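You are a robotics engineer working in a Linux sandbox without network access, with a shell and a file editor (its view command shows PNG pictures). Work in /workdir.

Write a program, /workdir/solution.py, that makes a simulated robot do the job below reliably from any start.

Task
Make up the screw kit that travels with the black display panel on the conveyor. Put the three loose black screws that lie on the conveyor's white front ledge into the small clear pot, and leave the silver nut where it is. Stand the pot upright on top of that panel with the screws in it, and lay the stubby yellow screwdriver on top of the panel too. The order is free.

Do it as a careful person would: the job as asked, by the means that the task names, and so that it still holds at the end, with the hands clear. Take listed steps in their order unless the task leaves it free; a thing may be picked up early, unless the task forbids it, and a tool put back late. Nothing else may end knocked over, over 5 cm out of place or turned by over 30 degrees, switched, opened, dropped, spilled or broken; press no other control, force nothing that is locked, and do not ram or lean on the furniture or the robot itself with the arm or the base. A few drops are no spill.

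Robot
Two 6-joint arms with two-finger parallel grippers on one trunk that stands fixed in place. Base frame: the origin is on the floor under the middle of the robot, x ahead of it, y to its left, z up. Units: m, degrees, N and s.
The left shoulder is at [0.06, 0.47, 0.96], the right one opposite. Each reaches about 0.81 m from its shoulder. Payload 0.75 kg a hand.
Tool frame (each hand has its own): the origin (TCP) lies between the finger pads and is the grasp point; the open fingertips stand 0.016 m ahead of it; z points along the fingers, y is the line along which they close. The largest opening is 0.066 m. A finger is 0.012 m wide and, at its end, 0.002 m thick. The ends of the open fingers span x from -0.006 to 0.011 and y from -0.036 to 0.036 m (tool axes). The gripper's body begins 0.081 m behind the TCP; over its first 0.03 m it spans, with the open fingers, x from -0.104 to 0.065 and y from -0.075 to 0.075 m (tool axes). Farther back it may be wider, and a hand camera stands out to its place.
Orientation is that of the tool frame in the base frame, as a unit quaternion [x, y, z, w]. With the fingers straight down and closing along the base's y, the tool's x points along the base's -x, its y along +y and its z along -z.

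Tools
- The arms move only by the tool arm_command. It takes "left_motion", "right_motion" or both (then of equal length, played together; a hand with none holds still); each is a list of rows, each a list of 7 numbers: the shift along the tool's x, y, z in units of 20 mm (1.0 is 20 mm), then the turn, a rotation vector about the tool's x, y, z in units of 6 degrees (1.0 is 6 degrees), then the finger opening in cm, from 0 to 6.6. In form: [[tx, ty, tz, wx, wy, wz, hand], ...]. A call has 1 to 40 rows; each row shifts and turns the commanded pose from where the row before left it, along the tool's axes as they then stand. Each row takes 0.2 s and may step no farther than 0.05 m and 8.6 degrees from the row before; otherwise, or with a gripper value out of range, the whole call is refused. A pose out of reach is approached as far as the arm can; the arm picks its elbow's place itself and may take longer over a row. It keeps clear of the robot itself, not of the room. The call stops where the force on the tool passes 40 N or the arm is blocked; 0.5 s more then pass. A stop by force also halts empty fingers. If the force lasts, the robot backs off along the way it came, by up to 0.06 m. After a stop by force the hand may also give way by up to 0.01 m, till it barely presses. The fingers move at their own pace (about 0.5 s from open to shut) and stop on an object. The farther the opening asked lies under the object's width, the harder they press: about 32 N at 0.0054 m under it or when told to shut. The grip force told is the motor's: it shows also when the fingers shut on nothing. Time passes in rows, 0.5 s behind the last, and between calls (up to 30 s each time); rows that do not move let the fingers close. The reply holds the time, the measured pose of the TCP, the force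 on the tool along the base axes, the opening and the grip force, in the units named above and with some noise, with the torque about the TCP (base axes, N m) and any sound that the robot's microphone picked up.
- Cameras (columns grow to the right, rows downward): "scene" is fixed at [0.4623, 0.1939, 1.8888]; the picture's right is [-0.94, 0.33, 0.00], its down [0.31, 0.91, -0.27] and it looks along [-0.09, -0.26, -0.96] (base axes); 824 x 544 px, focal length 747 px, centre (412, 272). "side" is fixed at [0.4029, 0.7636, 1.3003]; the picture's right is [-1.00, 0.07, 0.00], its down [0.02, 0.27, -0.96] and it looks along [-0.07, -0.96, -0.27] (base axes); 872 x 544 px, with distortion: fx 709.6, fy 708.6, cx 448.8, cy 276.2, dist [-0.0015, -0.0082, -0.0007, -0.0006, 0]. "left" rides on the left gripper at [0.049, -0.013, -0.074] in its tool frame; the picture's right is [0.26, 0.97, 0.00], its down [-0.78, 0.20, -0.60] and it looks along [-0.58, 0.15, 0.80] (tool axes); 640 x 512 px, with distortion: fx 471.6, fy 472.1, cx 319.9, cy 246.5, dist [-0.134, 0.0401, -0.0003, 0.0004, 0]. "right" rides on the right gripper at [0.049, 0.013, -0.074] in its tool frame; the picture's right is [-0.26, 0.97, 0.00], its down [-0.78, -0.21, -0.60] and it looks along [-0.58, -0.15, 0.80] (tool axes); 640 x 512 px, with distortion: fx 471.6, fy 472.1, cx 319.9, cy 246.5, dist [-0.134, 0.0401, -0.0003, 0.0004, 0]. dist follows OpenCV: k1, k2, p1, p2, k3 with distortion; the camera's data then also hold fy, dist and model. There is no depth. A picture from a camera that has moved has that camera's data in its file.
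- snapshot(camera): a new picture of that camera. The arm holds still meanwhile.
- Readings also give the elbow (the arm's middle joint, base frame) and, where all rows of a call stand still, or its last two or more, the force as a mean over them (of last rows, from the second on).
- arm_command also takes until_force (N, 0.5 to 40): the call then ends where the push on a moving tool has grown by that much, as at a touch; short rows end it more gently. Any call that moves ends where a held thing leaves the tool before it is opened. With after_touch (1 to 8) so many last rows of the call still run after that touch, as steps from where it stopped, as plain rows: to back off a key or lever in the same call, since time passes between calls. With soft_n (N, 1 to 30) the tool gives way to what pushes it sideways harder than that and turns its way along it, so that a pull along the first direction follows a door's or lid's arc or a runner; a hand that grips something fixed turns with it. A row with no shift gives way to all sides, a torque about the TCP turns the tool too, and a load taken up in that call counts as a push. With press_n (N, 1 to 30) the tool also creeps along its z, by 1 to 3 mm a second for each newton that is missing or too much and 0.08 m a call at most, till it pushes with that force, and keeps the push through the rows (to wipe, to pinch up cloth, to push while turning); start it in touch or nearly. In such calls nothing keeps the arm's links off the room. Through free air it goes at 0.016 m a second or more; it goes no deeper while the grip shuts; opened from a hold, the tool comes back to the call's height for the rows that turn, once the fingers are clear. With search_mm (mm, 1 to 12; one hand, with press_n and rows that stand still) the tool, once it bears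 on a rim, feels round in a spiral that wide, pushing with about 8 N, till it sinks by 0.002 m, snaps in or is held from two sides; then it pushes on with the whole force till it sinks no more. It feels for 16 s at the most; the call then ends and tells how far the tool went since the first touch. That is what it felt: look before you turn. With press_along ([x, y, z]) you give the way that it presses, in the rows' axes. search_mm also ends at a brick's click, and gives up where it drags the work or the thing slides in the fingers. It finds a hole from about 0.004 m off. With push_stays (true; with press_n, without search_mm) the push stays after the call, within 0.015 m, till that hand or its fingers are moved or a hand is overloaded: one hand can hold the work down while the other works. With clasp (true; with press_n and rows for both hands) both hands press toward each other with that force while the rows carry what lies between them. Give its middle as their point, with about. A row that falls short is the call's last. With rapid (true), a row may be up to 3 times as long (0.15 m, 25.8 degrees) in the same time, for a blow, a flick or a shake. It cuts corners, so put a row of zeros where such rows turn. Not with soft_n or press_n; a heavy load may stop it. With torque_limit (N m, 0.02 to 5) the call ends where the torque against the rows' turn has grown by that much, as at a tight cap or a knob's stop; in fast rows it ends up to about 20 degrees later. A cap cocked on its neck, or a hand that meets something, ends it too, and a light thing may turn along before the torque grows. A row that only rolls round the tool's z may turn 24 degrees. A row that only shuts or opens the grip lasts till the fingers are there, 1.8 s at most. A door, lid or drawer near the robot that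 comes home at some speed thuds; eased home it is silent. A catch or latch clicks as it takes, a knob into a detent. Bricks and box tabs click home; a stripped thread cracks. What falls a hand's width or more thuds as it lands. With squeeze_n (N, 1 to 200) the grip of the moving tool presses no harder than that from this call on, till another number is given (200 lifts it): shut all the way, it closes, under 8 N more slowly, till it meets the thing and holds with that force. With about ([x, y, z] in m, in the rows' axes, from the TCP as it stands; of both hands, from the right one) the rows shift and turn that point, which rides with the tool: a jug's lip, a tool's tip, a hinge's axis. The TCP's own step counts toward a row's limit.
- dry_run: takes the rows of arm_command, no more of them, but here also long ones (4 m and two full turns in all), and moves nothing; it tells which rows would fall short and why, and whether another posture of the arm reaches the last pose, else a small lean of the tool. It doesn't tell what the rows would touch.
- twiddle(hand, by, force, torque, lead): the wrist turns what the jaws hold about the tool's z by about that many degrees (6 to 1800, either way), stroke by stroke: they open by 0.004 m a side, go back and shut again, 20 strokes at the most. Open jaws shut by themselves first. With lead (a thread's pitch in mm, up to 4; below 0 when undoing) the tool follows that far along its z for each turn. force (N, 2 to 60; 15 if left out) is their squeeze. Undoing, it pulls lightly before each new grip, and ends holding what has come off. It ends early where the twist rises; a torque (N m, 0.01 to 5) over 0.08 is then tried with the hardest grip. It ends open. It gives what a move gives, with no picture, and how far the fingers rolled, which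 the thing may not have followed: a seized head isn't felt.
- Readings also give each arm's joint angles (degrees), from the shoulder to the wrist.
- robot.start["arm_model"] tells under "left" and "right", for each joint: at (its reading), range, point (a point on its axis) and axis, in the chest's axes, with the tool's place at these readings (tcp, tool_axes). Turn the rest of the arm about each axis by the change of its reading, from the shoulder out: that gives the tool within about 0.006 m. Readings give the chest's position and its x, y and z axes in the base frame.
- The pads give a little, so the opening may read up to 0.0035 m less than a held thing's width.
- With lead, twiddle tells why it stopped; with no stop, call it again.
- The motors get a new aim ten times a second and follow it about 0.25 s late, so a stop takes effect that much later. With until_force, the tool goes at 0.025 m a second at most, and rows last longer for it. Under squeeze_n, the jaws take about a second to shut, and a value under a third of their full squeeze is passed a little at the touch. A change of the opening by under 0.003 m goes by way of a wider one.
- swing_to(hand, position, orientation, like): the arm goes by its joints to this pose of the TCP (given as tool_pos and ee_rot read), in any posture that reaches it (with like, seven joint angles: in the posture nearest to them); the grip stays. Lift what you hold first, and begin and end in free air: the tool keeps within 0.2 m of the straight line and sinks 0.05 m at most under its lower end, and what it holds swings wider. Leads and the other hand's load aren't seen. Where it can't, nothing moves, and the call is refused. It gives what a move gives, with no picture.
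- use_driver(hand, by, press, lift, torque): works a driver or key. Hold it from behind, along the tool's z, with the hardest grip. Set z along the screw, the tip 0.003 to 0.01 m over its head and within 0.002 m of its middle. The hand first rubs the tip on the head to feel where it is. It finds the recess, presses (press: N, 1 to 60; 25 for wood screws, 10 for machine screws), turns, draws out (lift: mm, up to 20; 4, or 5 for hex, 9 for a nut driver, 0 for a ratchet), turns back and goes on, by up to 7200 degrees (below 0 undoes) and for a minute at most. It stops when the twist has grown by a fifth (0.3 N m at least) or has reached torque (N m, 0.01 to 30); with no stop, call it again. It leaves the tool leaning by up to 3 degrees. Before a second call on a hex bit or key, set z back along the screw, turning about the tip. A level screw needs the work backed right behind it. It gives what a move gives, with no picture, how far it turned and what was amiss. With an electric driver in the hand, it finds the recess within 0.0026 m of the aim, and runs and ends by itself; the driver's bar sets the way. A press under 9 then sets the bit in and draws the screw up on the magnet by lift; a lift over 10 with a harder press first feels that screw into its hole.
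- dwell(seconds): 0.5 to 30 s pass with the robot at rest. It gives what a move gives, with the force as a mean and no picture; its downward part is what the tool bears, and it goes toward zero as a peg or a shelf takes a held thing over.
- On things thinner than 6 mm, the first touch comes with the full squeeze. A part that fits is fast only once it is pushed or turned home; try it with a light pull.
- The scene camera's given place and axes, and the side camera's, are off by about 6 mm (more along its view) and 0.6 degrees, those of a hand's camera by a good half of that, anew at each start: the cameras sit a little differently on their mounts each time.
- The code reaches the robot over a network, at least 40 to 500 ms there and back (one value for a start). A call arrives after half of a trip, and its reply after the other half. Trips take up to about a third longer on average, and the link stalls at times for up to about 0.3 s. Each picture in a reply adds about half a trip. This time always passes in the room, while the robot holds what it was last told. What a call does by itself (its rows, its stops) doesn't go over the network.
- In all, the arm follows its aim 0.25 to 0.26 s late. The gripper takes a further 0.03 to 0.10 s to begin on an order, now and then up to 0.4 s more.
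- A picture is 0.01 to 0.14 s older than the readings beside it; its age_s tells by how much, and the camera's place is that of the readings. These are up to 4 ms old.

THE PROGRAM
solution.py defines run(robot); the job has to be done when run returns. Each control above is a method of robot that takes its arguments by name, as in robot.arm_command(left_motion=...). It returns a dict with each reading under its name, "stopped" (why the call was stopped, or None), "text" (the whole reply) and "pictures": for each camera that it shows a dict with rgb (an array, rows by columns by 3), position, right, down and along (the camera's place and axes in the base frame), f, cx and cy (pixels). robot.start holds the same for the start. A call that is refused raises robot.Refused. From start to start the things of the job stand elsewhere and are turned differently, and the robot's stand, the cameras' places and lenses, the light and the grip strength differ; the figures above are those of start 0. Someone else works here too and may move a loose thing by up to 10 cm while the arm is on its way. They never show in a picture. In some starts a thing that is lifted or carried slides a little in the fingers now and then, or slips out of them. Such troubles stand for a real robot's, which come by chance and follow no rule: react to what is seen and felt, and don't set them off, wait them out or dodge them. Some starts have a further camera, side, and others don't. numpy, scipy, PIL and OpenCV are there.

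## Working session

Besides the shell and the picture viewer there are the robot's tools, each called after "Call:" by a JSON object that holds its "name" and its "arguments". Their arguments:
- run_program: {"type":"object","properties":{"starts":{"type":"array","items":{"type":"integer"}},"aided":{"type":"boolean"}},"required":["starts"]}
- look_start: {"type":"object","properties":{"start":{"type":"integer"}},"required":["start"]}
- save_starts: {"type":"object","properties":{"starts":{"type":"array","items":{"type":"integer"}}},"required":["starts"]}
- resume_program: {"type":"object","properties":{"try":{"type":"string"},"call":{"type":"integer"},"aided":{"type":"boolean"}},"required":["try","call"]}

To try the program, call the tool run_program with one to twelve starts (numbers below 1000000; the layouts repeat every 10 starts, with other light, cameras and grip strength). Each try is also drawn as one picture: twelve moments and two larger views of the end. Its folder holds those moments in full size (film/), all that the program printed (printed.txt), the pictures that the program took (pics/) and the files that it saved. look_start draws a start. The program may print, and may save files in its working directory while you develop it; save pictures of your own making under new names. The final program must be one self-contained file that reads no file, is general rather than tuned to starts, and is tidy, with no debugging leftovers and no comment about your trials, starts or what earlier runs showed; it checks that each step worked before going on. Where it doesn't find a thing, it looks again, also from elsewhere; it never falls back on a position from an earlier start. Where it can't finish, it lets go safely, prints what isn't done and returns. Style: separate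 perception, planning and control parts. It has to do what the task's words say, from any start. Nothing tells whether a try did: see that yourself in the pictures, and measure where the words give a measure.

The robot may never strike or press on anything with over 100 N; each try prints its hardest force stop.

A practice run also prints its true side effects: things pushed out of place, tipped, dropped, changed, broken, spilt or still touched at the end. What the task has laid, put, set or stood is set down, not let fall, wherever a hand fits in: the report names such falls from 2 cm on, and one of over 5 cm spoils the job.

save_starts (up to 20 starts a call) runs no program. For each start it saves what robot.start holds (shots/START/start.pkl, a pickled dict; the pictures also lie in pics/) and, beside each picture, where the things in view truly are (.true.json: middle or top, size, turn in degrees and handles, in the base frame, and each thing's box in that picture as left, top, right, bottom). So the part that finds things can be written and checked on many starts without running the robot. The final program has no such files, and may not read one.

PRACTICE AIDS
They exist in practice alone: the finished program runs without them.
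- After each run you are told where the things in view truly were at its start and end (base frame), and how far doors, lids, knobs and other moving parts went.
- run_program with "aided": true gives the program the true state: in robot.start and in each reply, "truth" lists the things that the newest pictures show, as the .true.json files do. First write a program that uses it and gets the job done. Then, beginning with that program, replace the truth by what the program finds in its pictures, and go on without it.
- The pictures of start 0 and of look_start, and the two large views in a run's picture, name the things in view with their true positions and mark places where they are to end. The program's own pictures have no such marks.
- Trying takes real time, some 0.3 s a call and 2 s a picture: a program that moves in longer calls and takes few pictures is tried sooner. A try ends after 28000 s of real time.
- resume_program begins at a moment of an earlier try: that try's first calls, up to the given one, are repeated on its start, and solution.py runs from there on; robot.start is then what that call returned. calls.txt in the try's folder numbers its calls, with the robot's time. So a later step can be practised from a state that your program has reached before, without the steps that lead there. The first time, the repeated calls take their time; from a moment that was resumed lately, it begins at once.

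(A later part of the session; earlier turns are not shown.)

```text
truly, at the start (base frame, m): black screw middle [0.323, -0.078, 0.903], turned -90.0 degrees; small pot middle [0.303, -0.029, 0.915], turned 135.0 degrees; black screw middle [0.323, 0.058, 0.903], turned -90.0 degrees; black screw middle [0.303, 0.132, 0.903], turned -90.0 degrees; display panel middle [0.512, 0.069, 1.011], turned -90.0 degrees; stubby screwdriver middle [0.294, 0.232, 0.916], turned 30.0 degrees; front panel screw middle [0.442, 0.024, 1.022], turned to 1440.0 degrees (shut 0.0, open 1440.0); conveyor roller middle [0.391, 0.205, 0.881], turned to 0.0 degrees (shut 0.0, open 360.0); conveyor roller middle [0.391, 0.154, 0.881], turned to 0.0 degrees (shut 0.0, open 360.0); conveyor roller middle [0.391, 0.256, 0.881], turned to 0.0 degrees (shut 0.0, open 360.0); conveyor roller middle [0.391, 0.103, 0.881], turned to 0.0 degrees (shut 0.0, open 360.0); conveyor roller middle [0.391, -0.1, 0.881], turned to 0.0 degrees (shut 0.0, open 360.0); conveyor roller middle [0.391, -0.049, 0.881], turned to 0.0 degrees (shut 0.0, open 360.0); conveyor roller middle [0.391, -0.151, 0.881], turned to 0.0 degrees (shut 0.0, open 360.0); conveyor roller middle [0.391, 0.306, 0.881], turned to 0.0 degrees (shut 0.0, open 360.0); steel nut middle [0.313, 0.37, 0.903], turned -90.0 degrees
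truly, at the end (base frame, m): black screw middle [0.484, 0.146, 1.027], turned -62.0 degrees; small pot middle [0.485, 0.146, 1.035], turned 162.0 degrees; black screw middle [0.483, 0.148, 1.032], turned 66.0 degrees; black screw middle [0.489, 0.15, 1.031], turned 80.0 degrees; display panel middle [0.512, 0.069, 1.011], turned -90.0 degrees; stubby screwdriver middle [0.493, 0.236, 1.036], turned 14.0 degrees; steel nut middle [0.313, 0.37, 0.903], turned -90.0 degrees; conveyor roller middle [0.391, -0.456, 0.881], turned to -0.0 degrees (shut 0.0, open 360.0); conveyor roller middle [0.391, -0.506, 0.881], turned to -0.0 degrees (shut 0.0, open 360.0); conveyor roller middle [0.391, -0.405, 0.881], turned to 0.0 degrees (shut 0.0, open 360.0); conveyor roller middle [0.391, 0.408, 0.881], turned to 0.0 degrees (shut 0.0, open 360.0); conveyor roller middle [0.391, -0.557, 0.881], turned to -0.0 degrees (shut 0.0, open 360.0); conveyor roller middle [0.391, -0.354, 0.881], turned to 0.0 degrees (shut 0.0, open 360.0); conveyor roller middle [0.391, 0.357, 0.881], turned to 0.0 degrees (shut 0.0, open 360.0); conveyor roller middle [0.391, -0.608, 0.881], turned to -0.0 degrees (shut 0.0, open 360.0); conveyor roller middle [0.391, -0.303, 0.881], turned to 0.0 degrees (shut 0.0, open 360.0)
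truly, parts that move: front panel screw turns from 0 (shut) to 1440 (open) degrees: 1440 at the start, 1440 to 1440 on the way, 1440 at the end; conveyor roller turns from 0 (shut) to 360 (open) degrees: 0 at the start, 0 to 0 on the way, -0 at the end; conveyor roller turns from 0 (shut) to 360 (open) degrees: 0 at the start, 0 to 0 on the way, -0 at the end; conveyor roller turns from 0 (shut) to 360 (open) degrees: 0 at the start, 0 to 0 on the way, 0 at the end; conveyor roller turns from 0 (shut) to 360 (open) degrees: 0 at the start, 0 to 0 on the way, 0 at the end; conveyor roller turns from 0 (shut) to 360 (open) degrees: 0 at the start, 0 to 0 on the way, -0 at the end; conveyor roller turns from 0 (shut) to 360 (open) degrees: 0 at the start, 0 to 0 on the way, -0 at the end; conveyor roller turns from 0 (shut) to 360 (open) degrees: 0 at the start, 0 to 0 on the way, 0 at the end
Done: the pot with the screws and the screwdriver are on the panel

start 300: the program ran to its end; ended at 443 s after 243 calls; force stops 0; side effects: none; picture: runs/031_start300/film.png
truly, at the start (base frame, m): black screw middle [0.373, -0.178, 0.903], turned -90.0 degrees; small pot middle [0.349, -0.094, 0.915], turned -158.0 degrees; black screw middle [0.373, -0.042, 0.903], turned -90.0 degrees; black screw middle [0.353, 0.032, 0.903], turned -90.0 degrees; display panel middle [0.562, -0.031, 1.011], turned -90.0 degrees; stubby screwdriver middle [0.357, 0.163, 0.916], turned -148.0 degrees; front panel screw middle [0.492, -0.076, 1.022], turned to 1440.0 degrees (shut 0.0, open 1440.0); steel nut middle [0.363, 0.27, 0.903], turned -90.0 degrees; conveyor roller middle [0.441, 0.105, 0.881], turned to 0.0 degrees (shut 0.0, open 360.0);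 conveyor roller middle [0.441, 0.054, 0.881], turned to 0.0 degrees (shut 0.0, open 360.0); conveyor roller middle [0.441, 0.156, 0.881], turned to 0.0 degrees (shut 0.0, open 360.0); conveyor roller middle [0.441, -0.149, 0.881], turned to 0.0 degrees (shut 0.0, open 360.0); conveyor roller middle [0.441, -0.098, 0.881], turned to 0.0 degrees (shut 0.0, open 360.0); conveyor roller middle [0.441, -0.2, 0.881], turned to 0.0 degrees (shut 0.0, open 360.0); conveyor roller middle [0.441, -0.048, 0.881], turned to 0.0 degrees (shut 0.0, open 360.0); conveyor roller middle [0.441, 0.206, 0.881], turned to 0.0 degrees (shut 0.0, open 360.0)
truly, at the end (base frame, m): black screw middle [0.534, 0.048, 1.027], turned -45.0 degrees; small pot middle [0.539, 0.046, 1.035], turned -141.0 degrees; black screw middle [0.54, 0.043, 1.027], turned -62.0 degrees; black screw middle [0.536, 0.041, 1.031], turned 67.0 degrees; display panel middle [0.562, -0.032, 1.011], turned -90.0 degrees; stubby screwdriver middle [0.525, 0.141, 1.036], turned 167.0 degrees; conveyor roller middle [0.441, -0.454, 0.881], turned to 0.0 degrees (shut 0.0, open 360.0); conveyor roller middle [0.441, -0.505, 0.881], turned to 0.0 degrees (shut 0.0, open 360.0); conveyor roller middle [0.441, -0.403, 0.881], turned to 0.0 degrees (shut 0.0, open 360.0); conveyor roller middle [0.441, -0.556, 0.881], turned to -0.0 degrees (shut 0.0, open 360.0); steel nut middle [0.363, 0.27, 0.903], turned -90.0 degrees; conveyor roller middle [0.441, -0.352, 0.881], turned to 0.0 degrees (shut 0.0, open 360.0); conveyor roller middle [0.441, 0.359, 0.881], turned to 0.0 degrees (shut 0.0, open 360.0); conveyor roller middle [0.441, -0.302, 0.881], turned to 0.0 degrees (shut 0.0, open 360.0); conveyor roller middle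 [0.441, 0.308, 0.881], turned to 0.0 degrees (shut 0.0, open 360.0); conveyor roller middle [0.441, 0.664, 0.881], turned to 0.0 degrees (shut 0.0, open 360.0)
truly, parts that move: front panel screw turns from 0 (shut) to 1440 (open) degrees: 1440 at the start, 1440 to 1440 on the way, 1440 at the end; conveyor roller turns from 0 (shut) to 360 (open) degrees: 0 at the start, 0 to 2.2 on the way, 2.2 at the end; conveyor roller turns from 0 (shut) to 360 (open) degrees: 0 at the start, 0 to 2.2 on the way, 2.2 at the end; conveyor roller turns from 0 (shut) to 360 (open) degrees: 0 at the start, 0 to 0 on the way, 0 at the end; conveyor roller turns from 0 (shut) to 360 (open) degrees: 0 at the start, 0 to 2.2 on the way, 2.2 at the end; conveyor roller turns from 0 (shut) to 360 (open) degrees: 0 at the start, 0 to 2.2 on the way, 2.2 at the end; conveyor roller turns from 0 (shut) to 360 (open) degrees: 0 at the start, 0 to 2.2 on the way, 2.2 at the end; conveyor roller turns from 0 (shut) to 360 (open) degrees: 0 at the start, 0 to 2.2 on the way, 2.2 at the end
Setback: the right arm was stopped in row 4 (right hand): the held thing left the tool; the commanded pose is now the measured one
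Done: the pot with the screws and the screwdriver are on the panel

start 306: the program ran to its end; ended at 324 s after 189 calls; force stops 0; side effects: none; picture: runs/031_start306/film.png
truly, at the start (base frame, m): black screw middle [0.373, -0.178, 0.903], turned -90.0 degrees; small pot middle [0.374, -0.108, 0.915], turned -23.0 degrees; black screw middle [0.373, -0.042, 0.903], turned -90.0 degrees; black screw middle [0.353, 0.032, 0.903], turned -90.0 degrees; display panel middle [0.562, -0.031, 1.011], turned -90.0 degrees; stubby screwdriver middle [0.354, 0.101, 0.916], turned 138.0 degrees; front panel screw middle [0.492, -0.076, 1.022], turned to 1440.0 degrees (shut 0.0, open 1440.0); conveyor roller middle [0.441, 0.46, 0.881], turned to 0.0 degrees (shut 0.0, open 360.0); conveyor roller middle [0.441, 0.511, 0.881], turned to 0.0 degrees (shut 0.0, open 360.0); conveyor roller middle [0.441, 0.41, 0.881], turned to 0.0 degrees (shut 0.0, open 360.0); conveyor roller middle [0.441, 0.562, 0.881], turned to 0.0 degrees (shut 0.0, open 360.0); steel nut middle [0.363, 0.27, 0.903], turned -90.0 degrees; conveyor roller middle [0.441, -0.098, 0.881], turned to 0.0 degrees (shut 0.0, open 360.0); conveyor roller middle [0.441, -0.149, 0.881], turned to 0.0 degrees (shut 0.0, open 360.0); conveyor roller middle [0.441, 0.613, 0.881], turned to 0.0 degrees (shut 0.0, open 360.0); conveyor roller middle [0.441, -0.048, 0.881], turned to 0.0 degrees (shut 0.0, open 360.0)
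truly, at the end (base frame, m): black screw middle [0.541, 0.068, 1.027], turned -71.0 degrees; small pot middle [0.544, 0.067, 1.035], turned -3.0 degrees; black screw middle [0.546, 0.071, 1.032], turned 90.0 degrees; black screw middle [0.547, 0.066, 1.029], turned 130.0 degrees; display panel middle [0.562, -0.031, 1.011], turned -90.0 degrees; stubby screwdriver middle [0.537, 0.144, 1.036], turned 166.0 degrees; conveyor roller middle [0.441, -0.454, 0.881], turned to 0.0 degrees (shut 0.0, open 360.0); conveyor roller middle [0.441, -0.505, 0.881], turned to 0.0 degrees (shut 0.0, open 360.0); conveyor roller middle [0.441, -0.403, 0.881], turned to 0.0 degrees (shut 0.0, open 360.0); conveyor roller middle [0.441, -0.556, 0.881], turned to -0.0 degrees (shut 0.0, open 360.0); steel nut middle [0.363, 0.27, 0.903], turned -90.0 degrees; conveyor roller middle [0.441, -0.352, 0.881], turned to 0.0 degrees (shut 0.0, open 360.0); conveyor roller middle [0.441, -0.606, 0.881], turned to -0.0 degrees (shut 0.0, open 360.0); conveyor roller middle [0.441, 0.308, 0.881], turned to 0.0 degrees (shut 0.0, open 360.0); conveyor roller middle [0.441, -0.657, 0.881], turned to -0.0 degrees (shut 0.0, open 360.0); conveyor roller middle [0.441, 0.664, 0.881], turned to 0.0 degrees (shut 0.0, open 360.0)
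truly, parts that move: front panel screw turns from 0 (shut) to 1440 (open) degrees: 1440 at the start, 1440 to 1440 on the way, 1440 at the end; conveyor roller turns from 0 (shut) to 360 (open) degrees: 0 at the start, 0 to 0 on the way, 0 at the end; conveyor roller turns from 0 (shut) to 360 (open) degrees: 0 at the start, 0 to 0 on the way, 0 at the end; conveyor roller turns from 0 (shut) to 360 (open) degrees: 0 at the start, 0 to 0 on the way, 0 at the end; conveyor roller turns from 0 (shut) to 360 (open) degrees: 0 at the start, 0 to 0 on the way, 0 at the end; conveyor roller turns from 0 (shut) to 360 (open) degrees: 0 at the start, -0.2 to 0 on the way, -0.2 at the end; conveyor roller turns from 0 (shut) to 360 (open) degrees: 0 at the start, -0.2 to 0 on the way, -0.2 at the end; conveyor roller turns from 0 (shut) to 360 (open) degrees: 0 at the start, 0 to 0 on the way, 0 at the end
Done: the pot with the screws and the screwdriver are on the panel
```

```bash
cd /workdir && md5sum solution.py && wc -l solution.py && ls runs | tail -15 && for s in 192 194 300; do echo "== $s"; ls runs/031_start$s; cat runs/031_start$s/printed.txt | tail -30; done
```

```text
a289431e7119e8dd9ba66386678ab934  solution.py
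1479 solution.py
029_start182
030_start180
030_start182
031_start189
031_start190
031_start191
031_start192
031_start193
031_start194
031_start195
031_start196
031_start197
031_start198
031_start300
031_start306
== 192
calls.txt
film
film.png
pics
printed.txt
solution.py
Setback: the left arm was stopped in row 7 (left hand): the held thing left the tool; the commanded pose is now the measured one
Done: the pot with the screws and the screwdriver are on the panel
== 194
calls.txt
film
film.png
pics
printed.txt
solution.py
Setback: the left arm was stopped in row 4 (left hand): the held thing left the tool; the commanded pose is now the measured one
Setback: the left arm was stopped in row 4 (left hand): the held thing left the tool; the commanded pose is now the measured one
Done: the pot with the screws and the screwdriver are on the panel
== 300
calls.txt
film
film.png
pics
printed.txt
solution.py
Setback: the right arm was stopped in row 4 (right hand): the held thing left the tool; the commanded pose is now the measured one
Done: the pot with the screws and the screwdriver are on the panel
```

View /workdir/runs/031_start192/film.png

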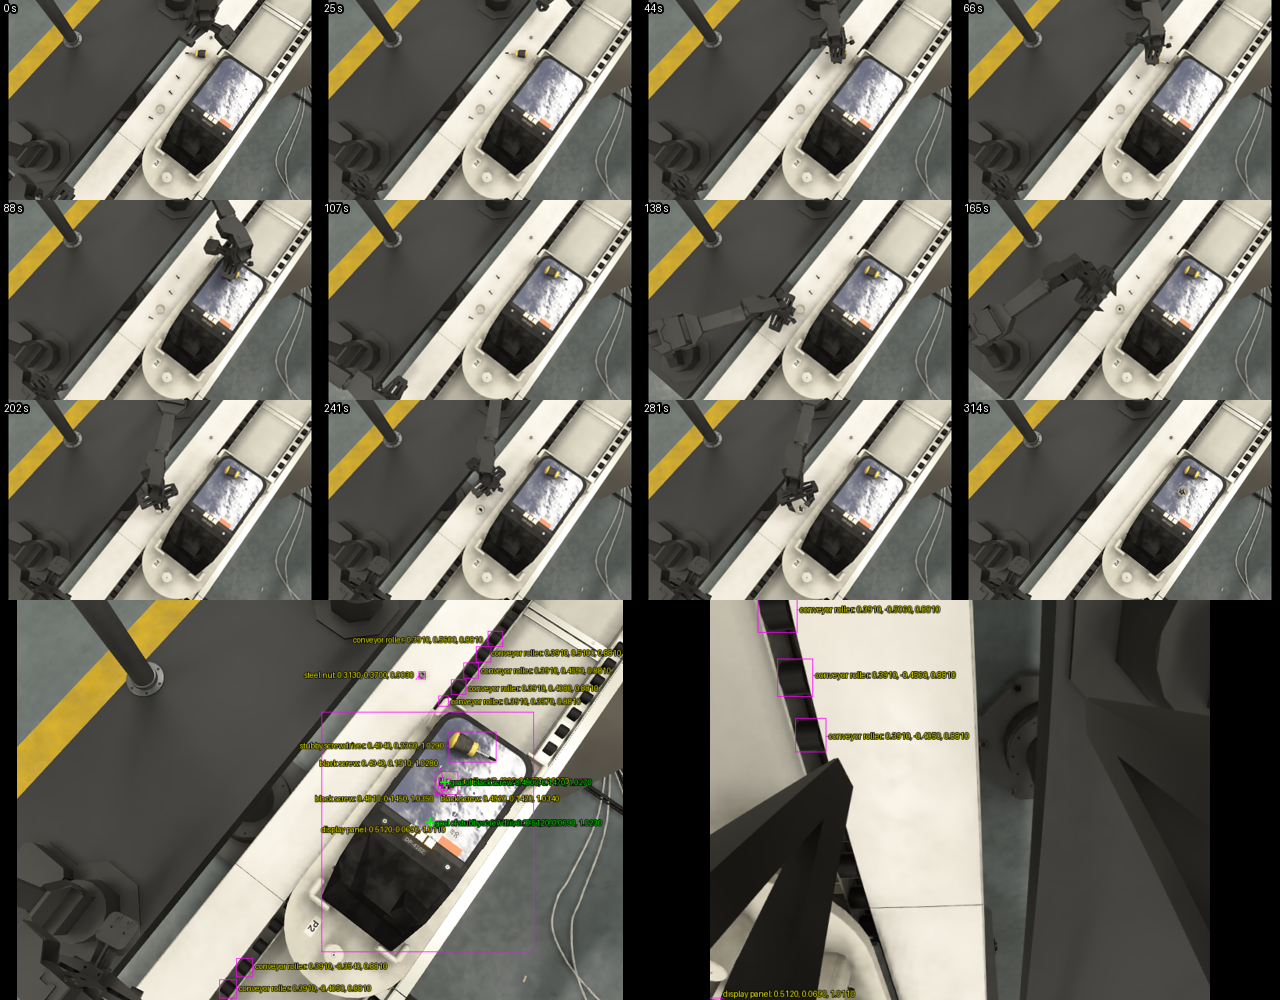

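```bash
cd /workdir && for s in 192 194 300; do echo "== $s"; wc -l runs/031_start$s/calls.txt; head -3 runs/031_start$s/calls.txt | cut -c1-220; grep -n -i -B3 -A3 "left the tool\|stopped" runs/031_start$s/calls.txt | cut -c1-220; ls runs/031_start$s/pics | grep -c png; done
```

```text
== 192
199 runs/031_start192/calls.txt
1 4.1 s arm_command
2 5.0 s swing_to
3 9.1 s arm_command
46
== 194
209 runs/031_start194/calls.txt
1 4.1 s arm_command
2 5.0 s swing_to
3 9.1 s arm_command
48
== 300
243 runs/031_start300/calls.txt
1 4.2 s arm_command
2 5.3 s swing_to
3 9.7 s arm_command
51
```

View /workdir/runs/031_start194/film.png

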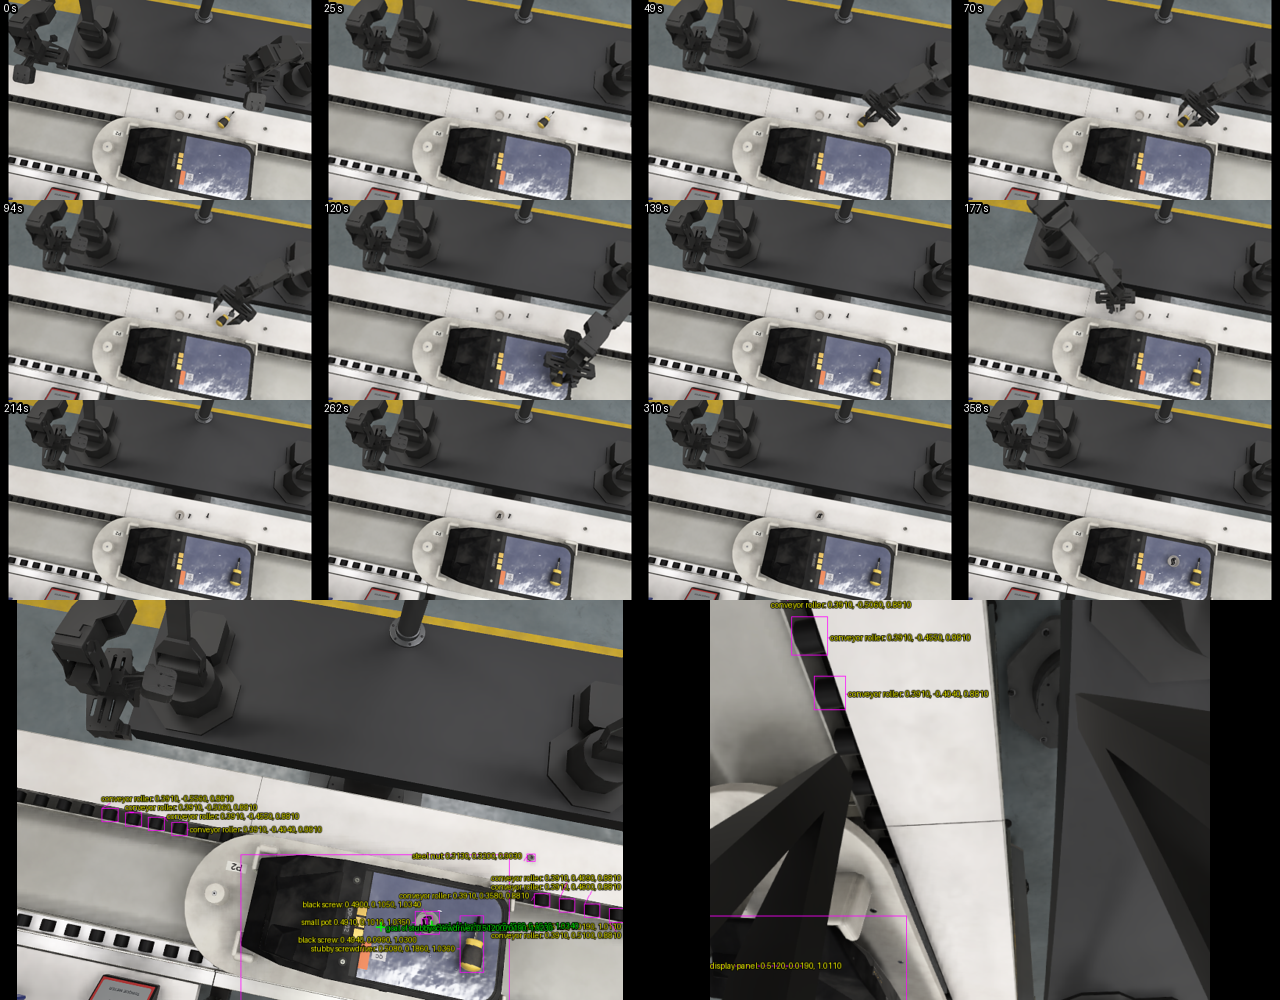

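View /workdir/runs/031_start300/film.png

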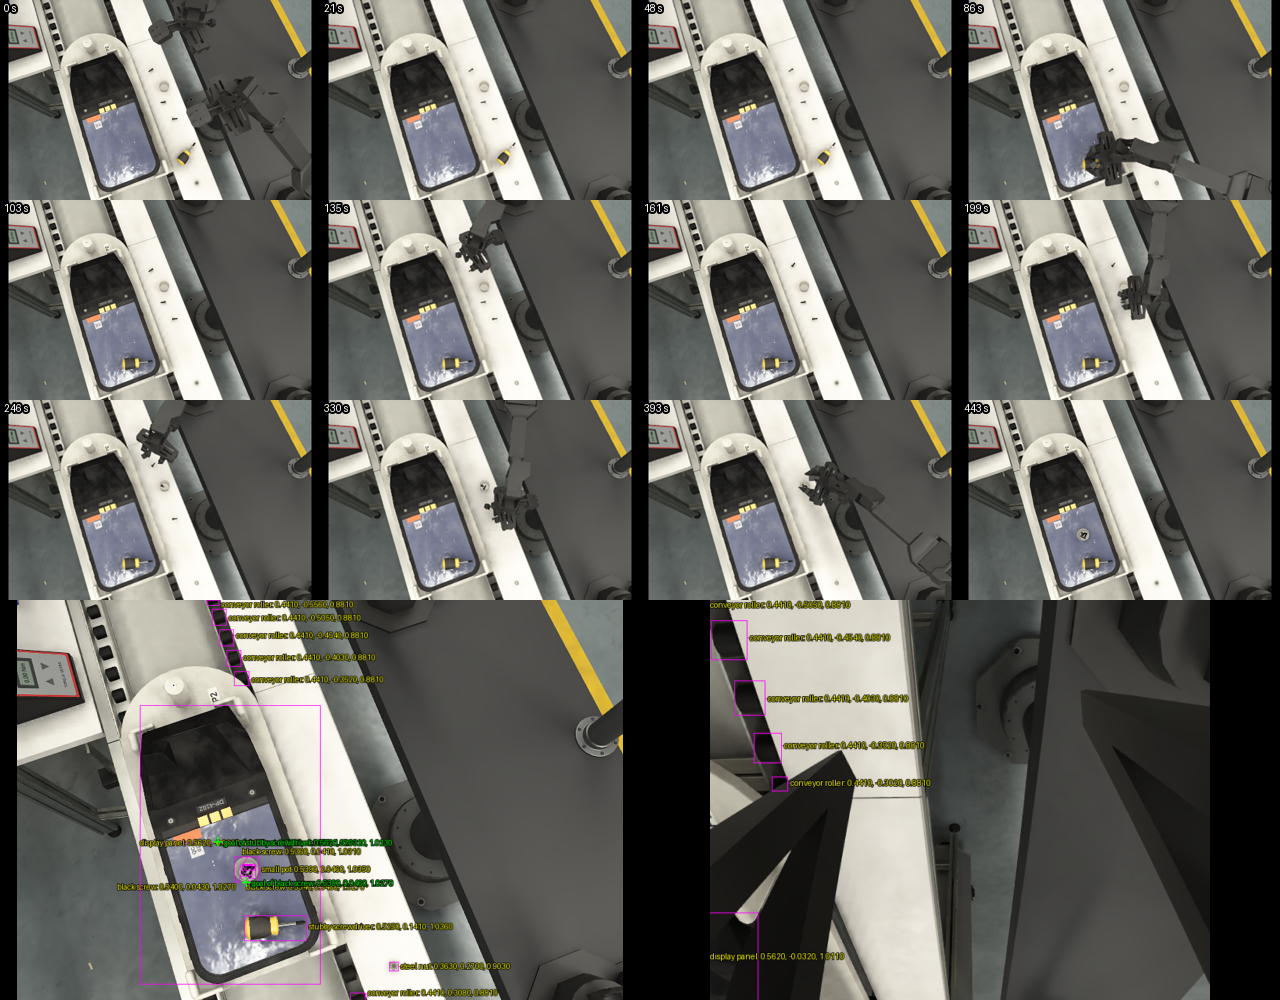

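```bash
cd /workdir && ls runs/031_start192/pics | grep png | head -24 | tr '\n' ' '; echo; sed -n 1,60p runs/031_start192/calls.txt | tr '\n' ';'; echo; cmp solution.py runs/031_start192/solution.py && echo same-as-run
python3 - <<'E'
from PIL import Image, ImageDraw
import glob,os
fs=sorted(glob.glob('/workdir/runs/031_start192/pics/*.png'))
fs=[f for f in fs if not os.path.basename(f).startswith('000')][:16]
W,H=320,256
m=Image.new('RGB',(W*4,H*4))
for i,f in enumerate(fs):
    im=Image.open(f).convert('RGB').resize((W,H)); ImageDraw.Draw(im).text((4,4),os.path.basename(f),fill=(255,0,0))
    m.paste(im,((i%4)*W,(i//4)*H))
m.save('/workdir/dev/check192_sheet.png')
E
```

```text
000_left.png 000_right.png 000_scene.png 000_side.png 006_scene.png 009_left.png 012_left.png 020_left.png 025_left.png 036_scene.png 039_left.png 041_left.png 044_left.png 072_scene.png 075_right.png 078_right.png 086_right.png 089_right.png 092_right.png 096_right.png 104_right.png 110_right.png 113_right.png 115_right.png 
1 4.1 s arm_command;2 5.0 s swing_to;3 9.1 s arm_command;4 9.9 s swing_to;5 10.1 s snapshot;6 19.4 s arm_command;7 19.5 s snapshot;8 20.9 s dwell;9 23.6 s arm_command;10 23.7 s snapshot;11 24.9 s dwell;12 26.8 s arm_command;13 30.9 s arm_command;14 31.7 s swing_to;15 34.2 s arm_command;16 34.3 s snapshot;17 37.8 s arm_command;18 39.1 s arm_command;19 40.3 s arm_command;20 40.5 s snapshot;21 42.4 s arm_command;22 44.2 s arm_command;23 45.6 s arm_command;24 47.1 s arm_command;25 49.5 s arm_command;26 50.7 s arm_command;27 53.4 s arm_command;28 54.2 s swing_to;29 54.4 s snapshot;30 60.7 s arm_command;31 60.8 s snapshot;32 64.7 s arm_command;33 64.8 s snapshot;34 66.2 s arm_command;35 66.3 s snapshot;36 68.3 s arm_command;37 70.0 s arm_command;38 71.5 s arm_command;39 72.8 s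 arm_command;40 74.1 s arm_command;41 75.3 s arm_command;42 77.4 s arm_command;43 79.8 s arm_command;44 81.3 s arm_command;45 82.5 s arm_command;46 84.0 s arm_command;47 84.9 s arm_command;48 85.7 s arm_command;49 86.5 s arm_command;50 87.4 s arm_command;51 88.3 s arm_command;52 89.1 s arm_command;53 90.4 s arm_command;54 91.6 s arm_command;55 93.8 s arm_command;56 96.9 s arm_command;57 97.8 s swing_to;58 97.9 s snapshot;59 106.9 s arm_command;60 107.0 s snapshot;
same-as-run
```

View /workdir/dev/check192_sheet.png

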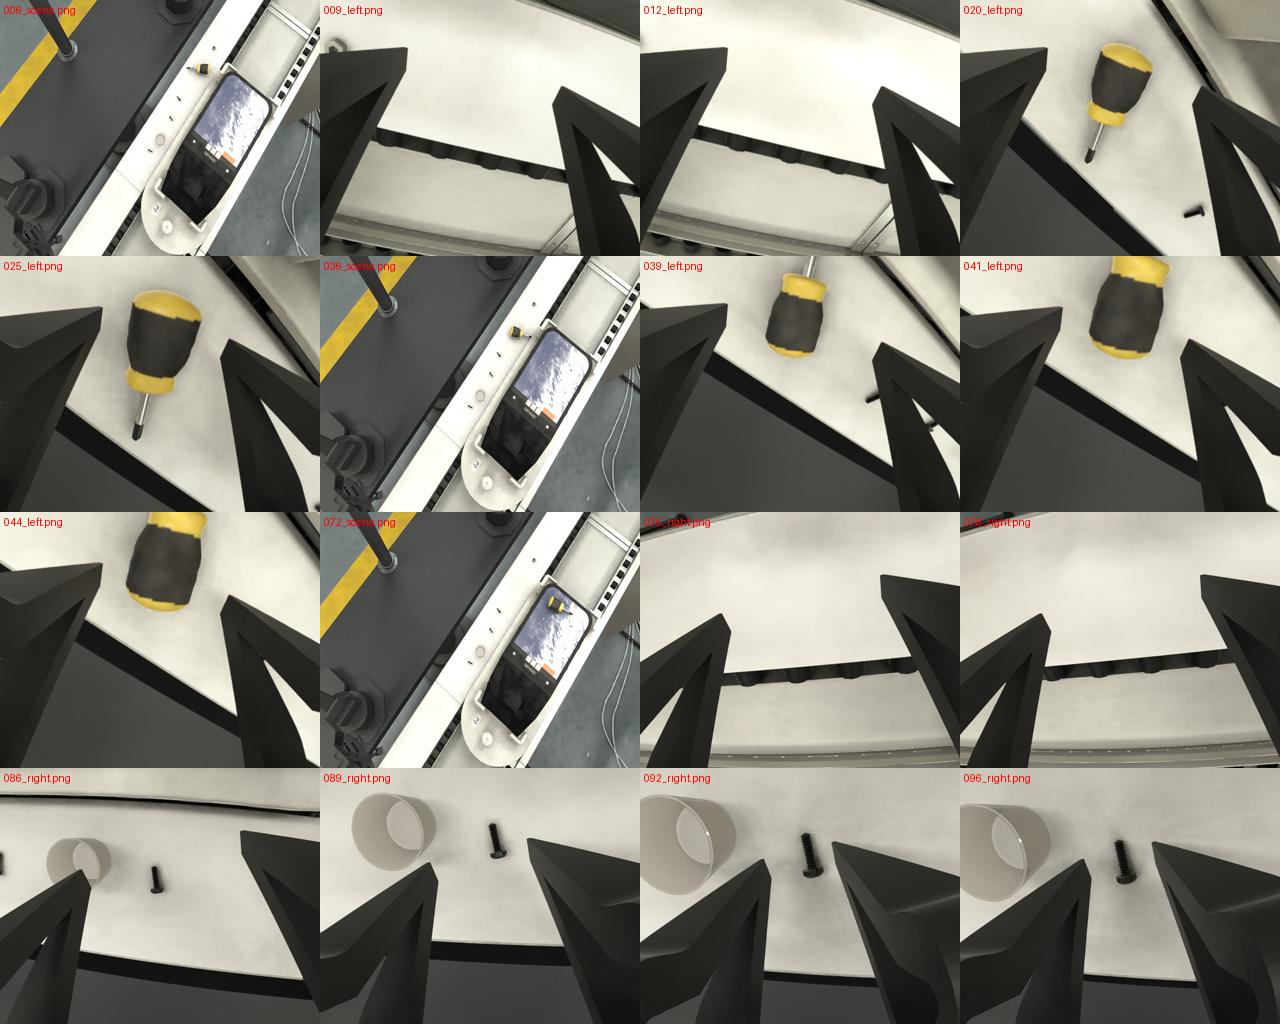

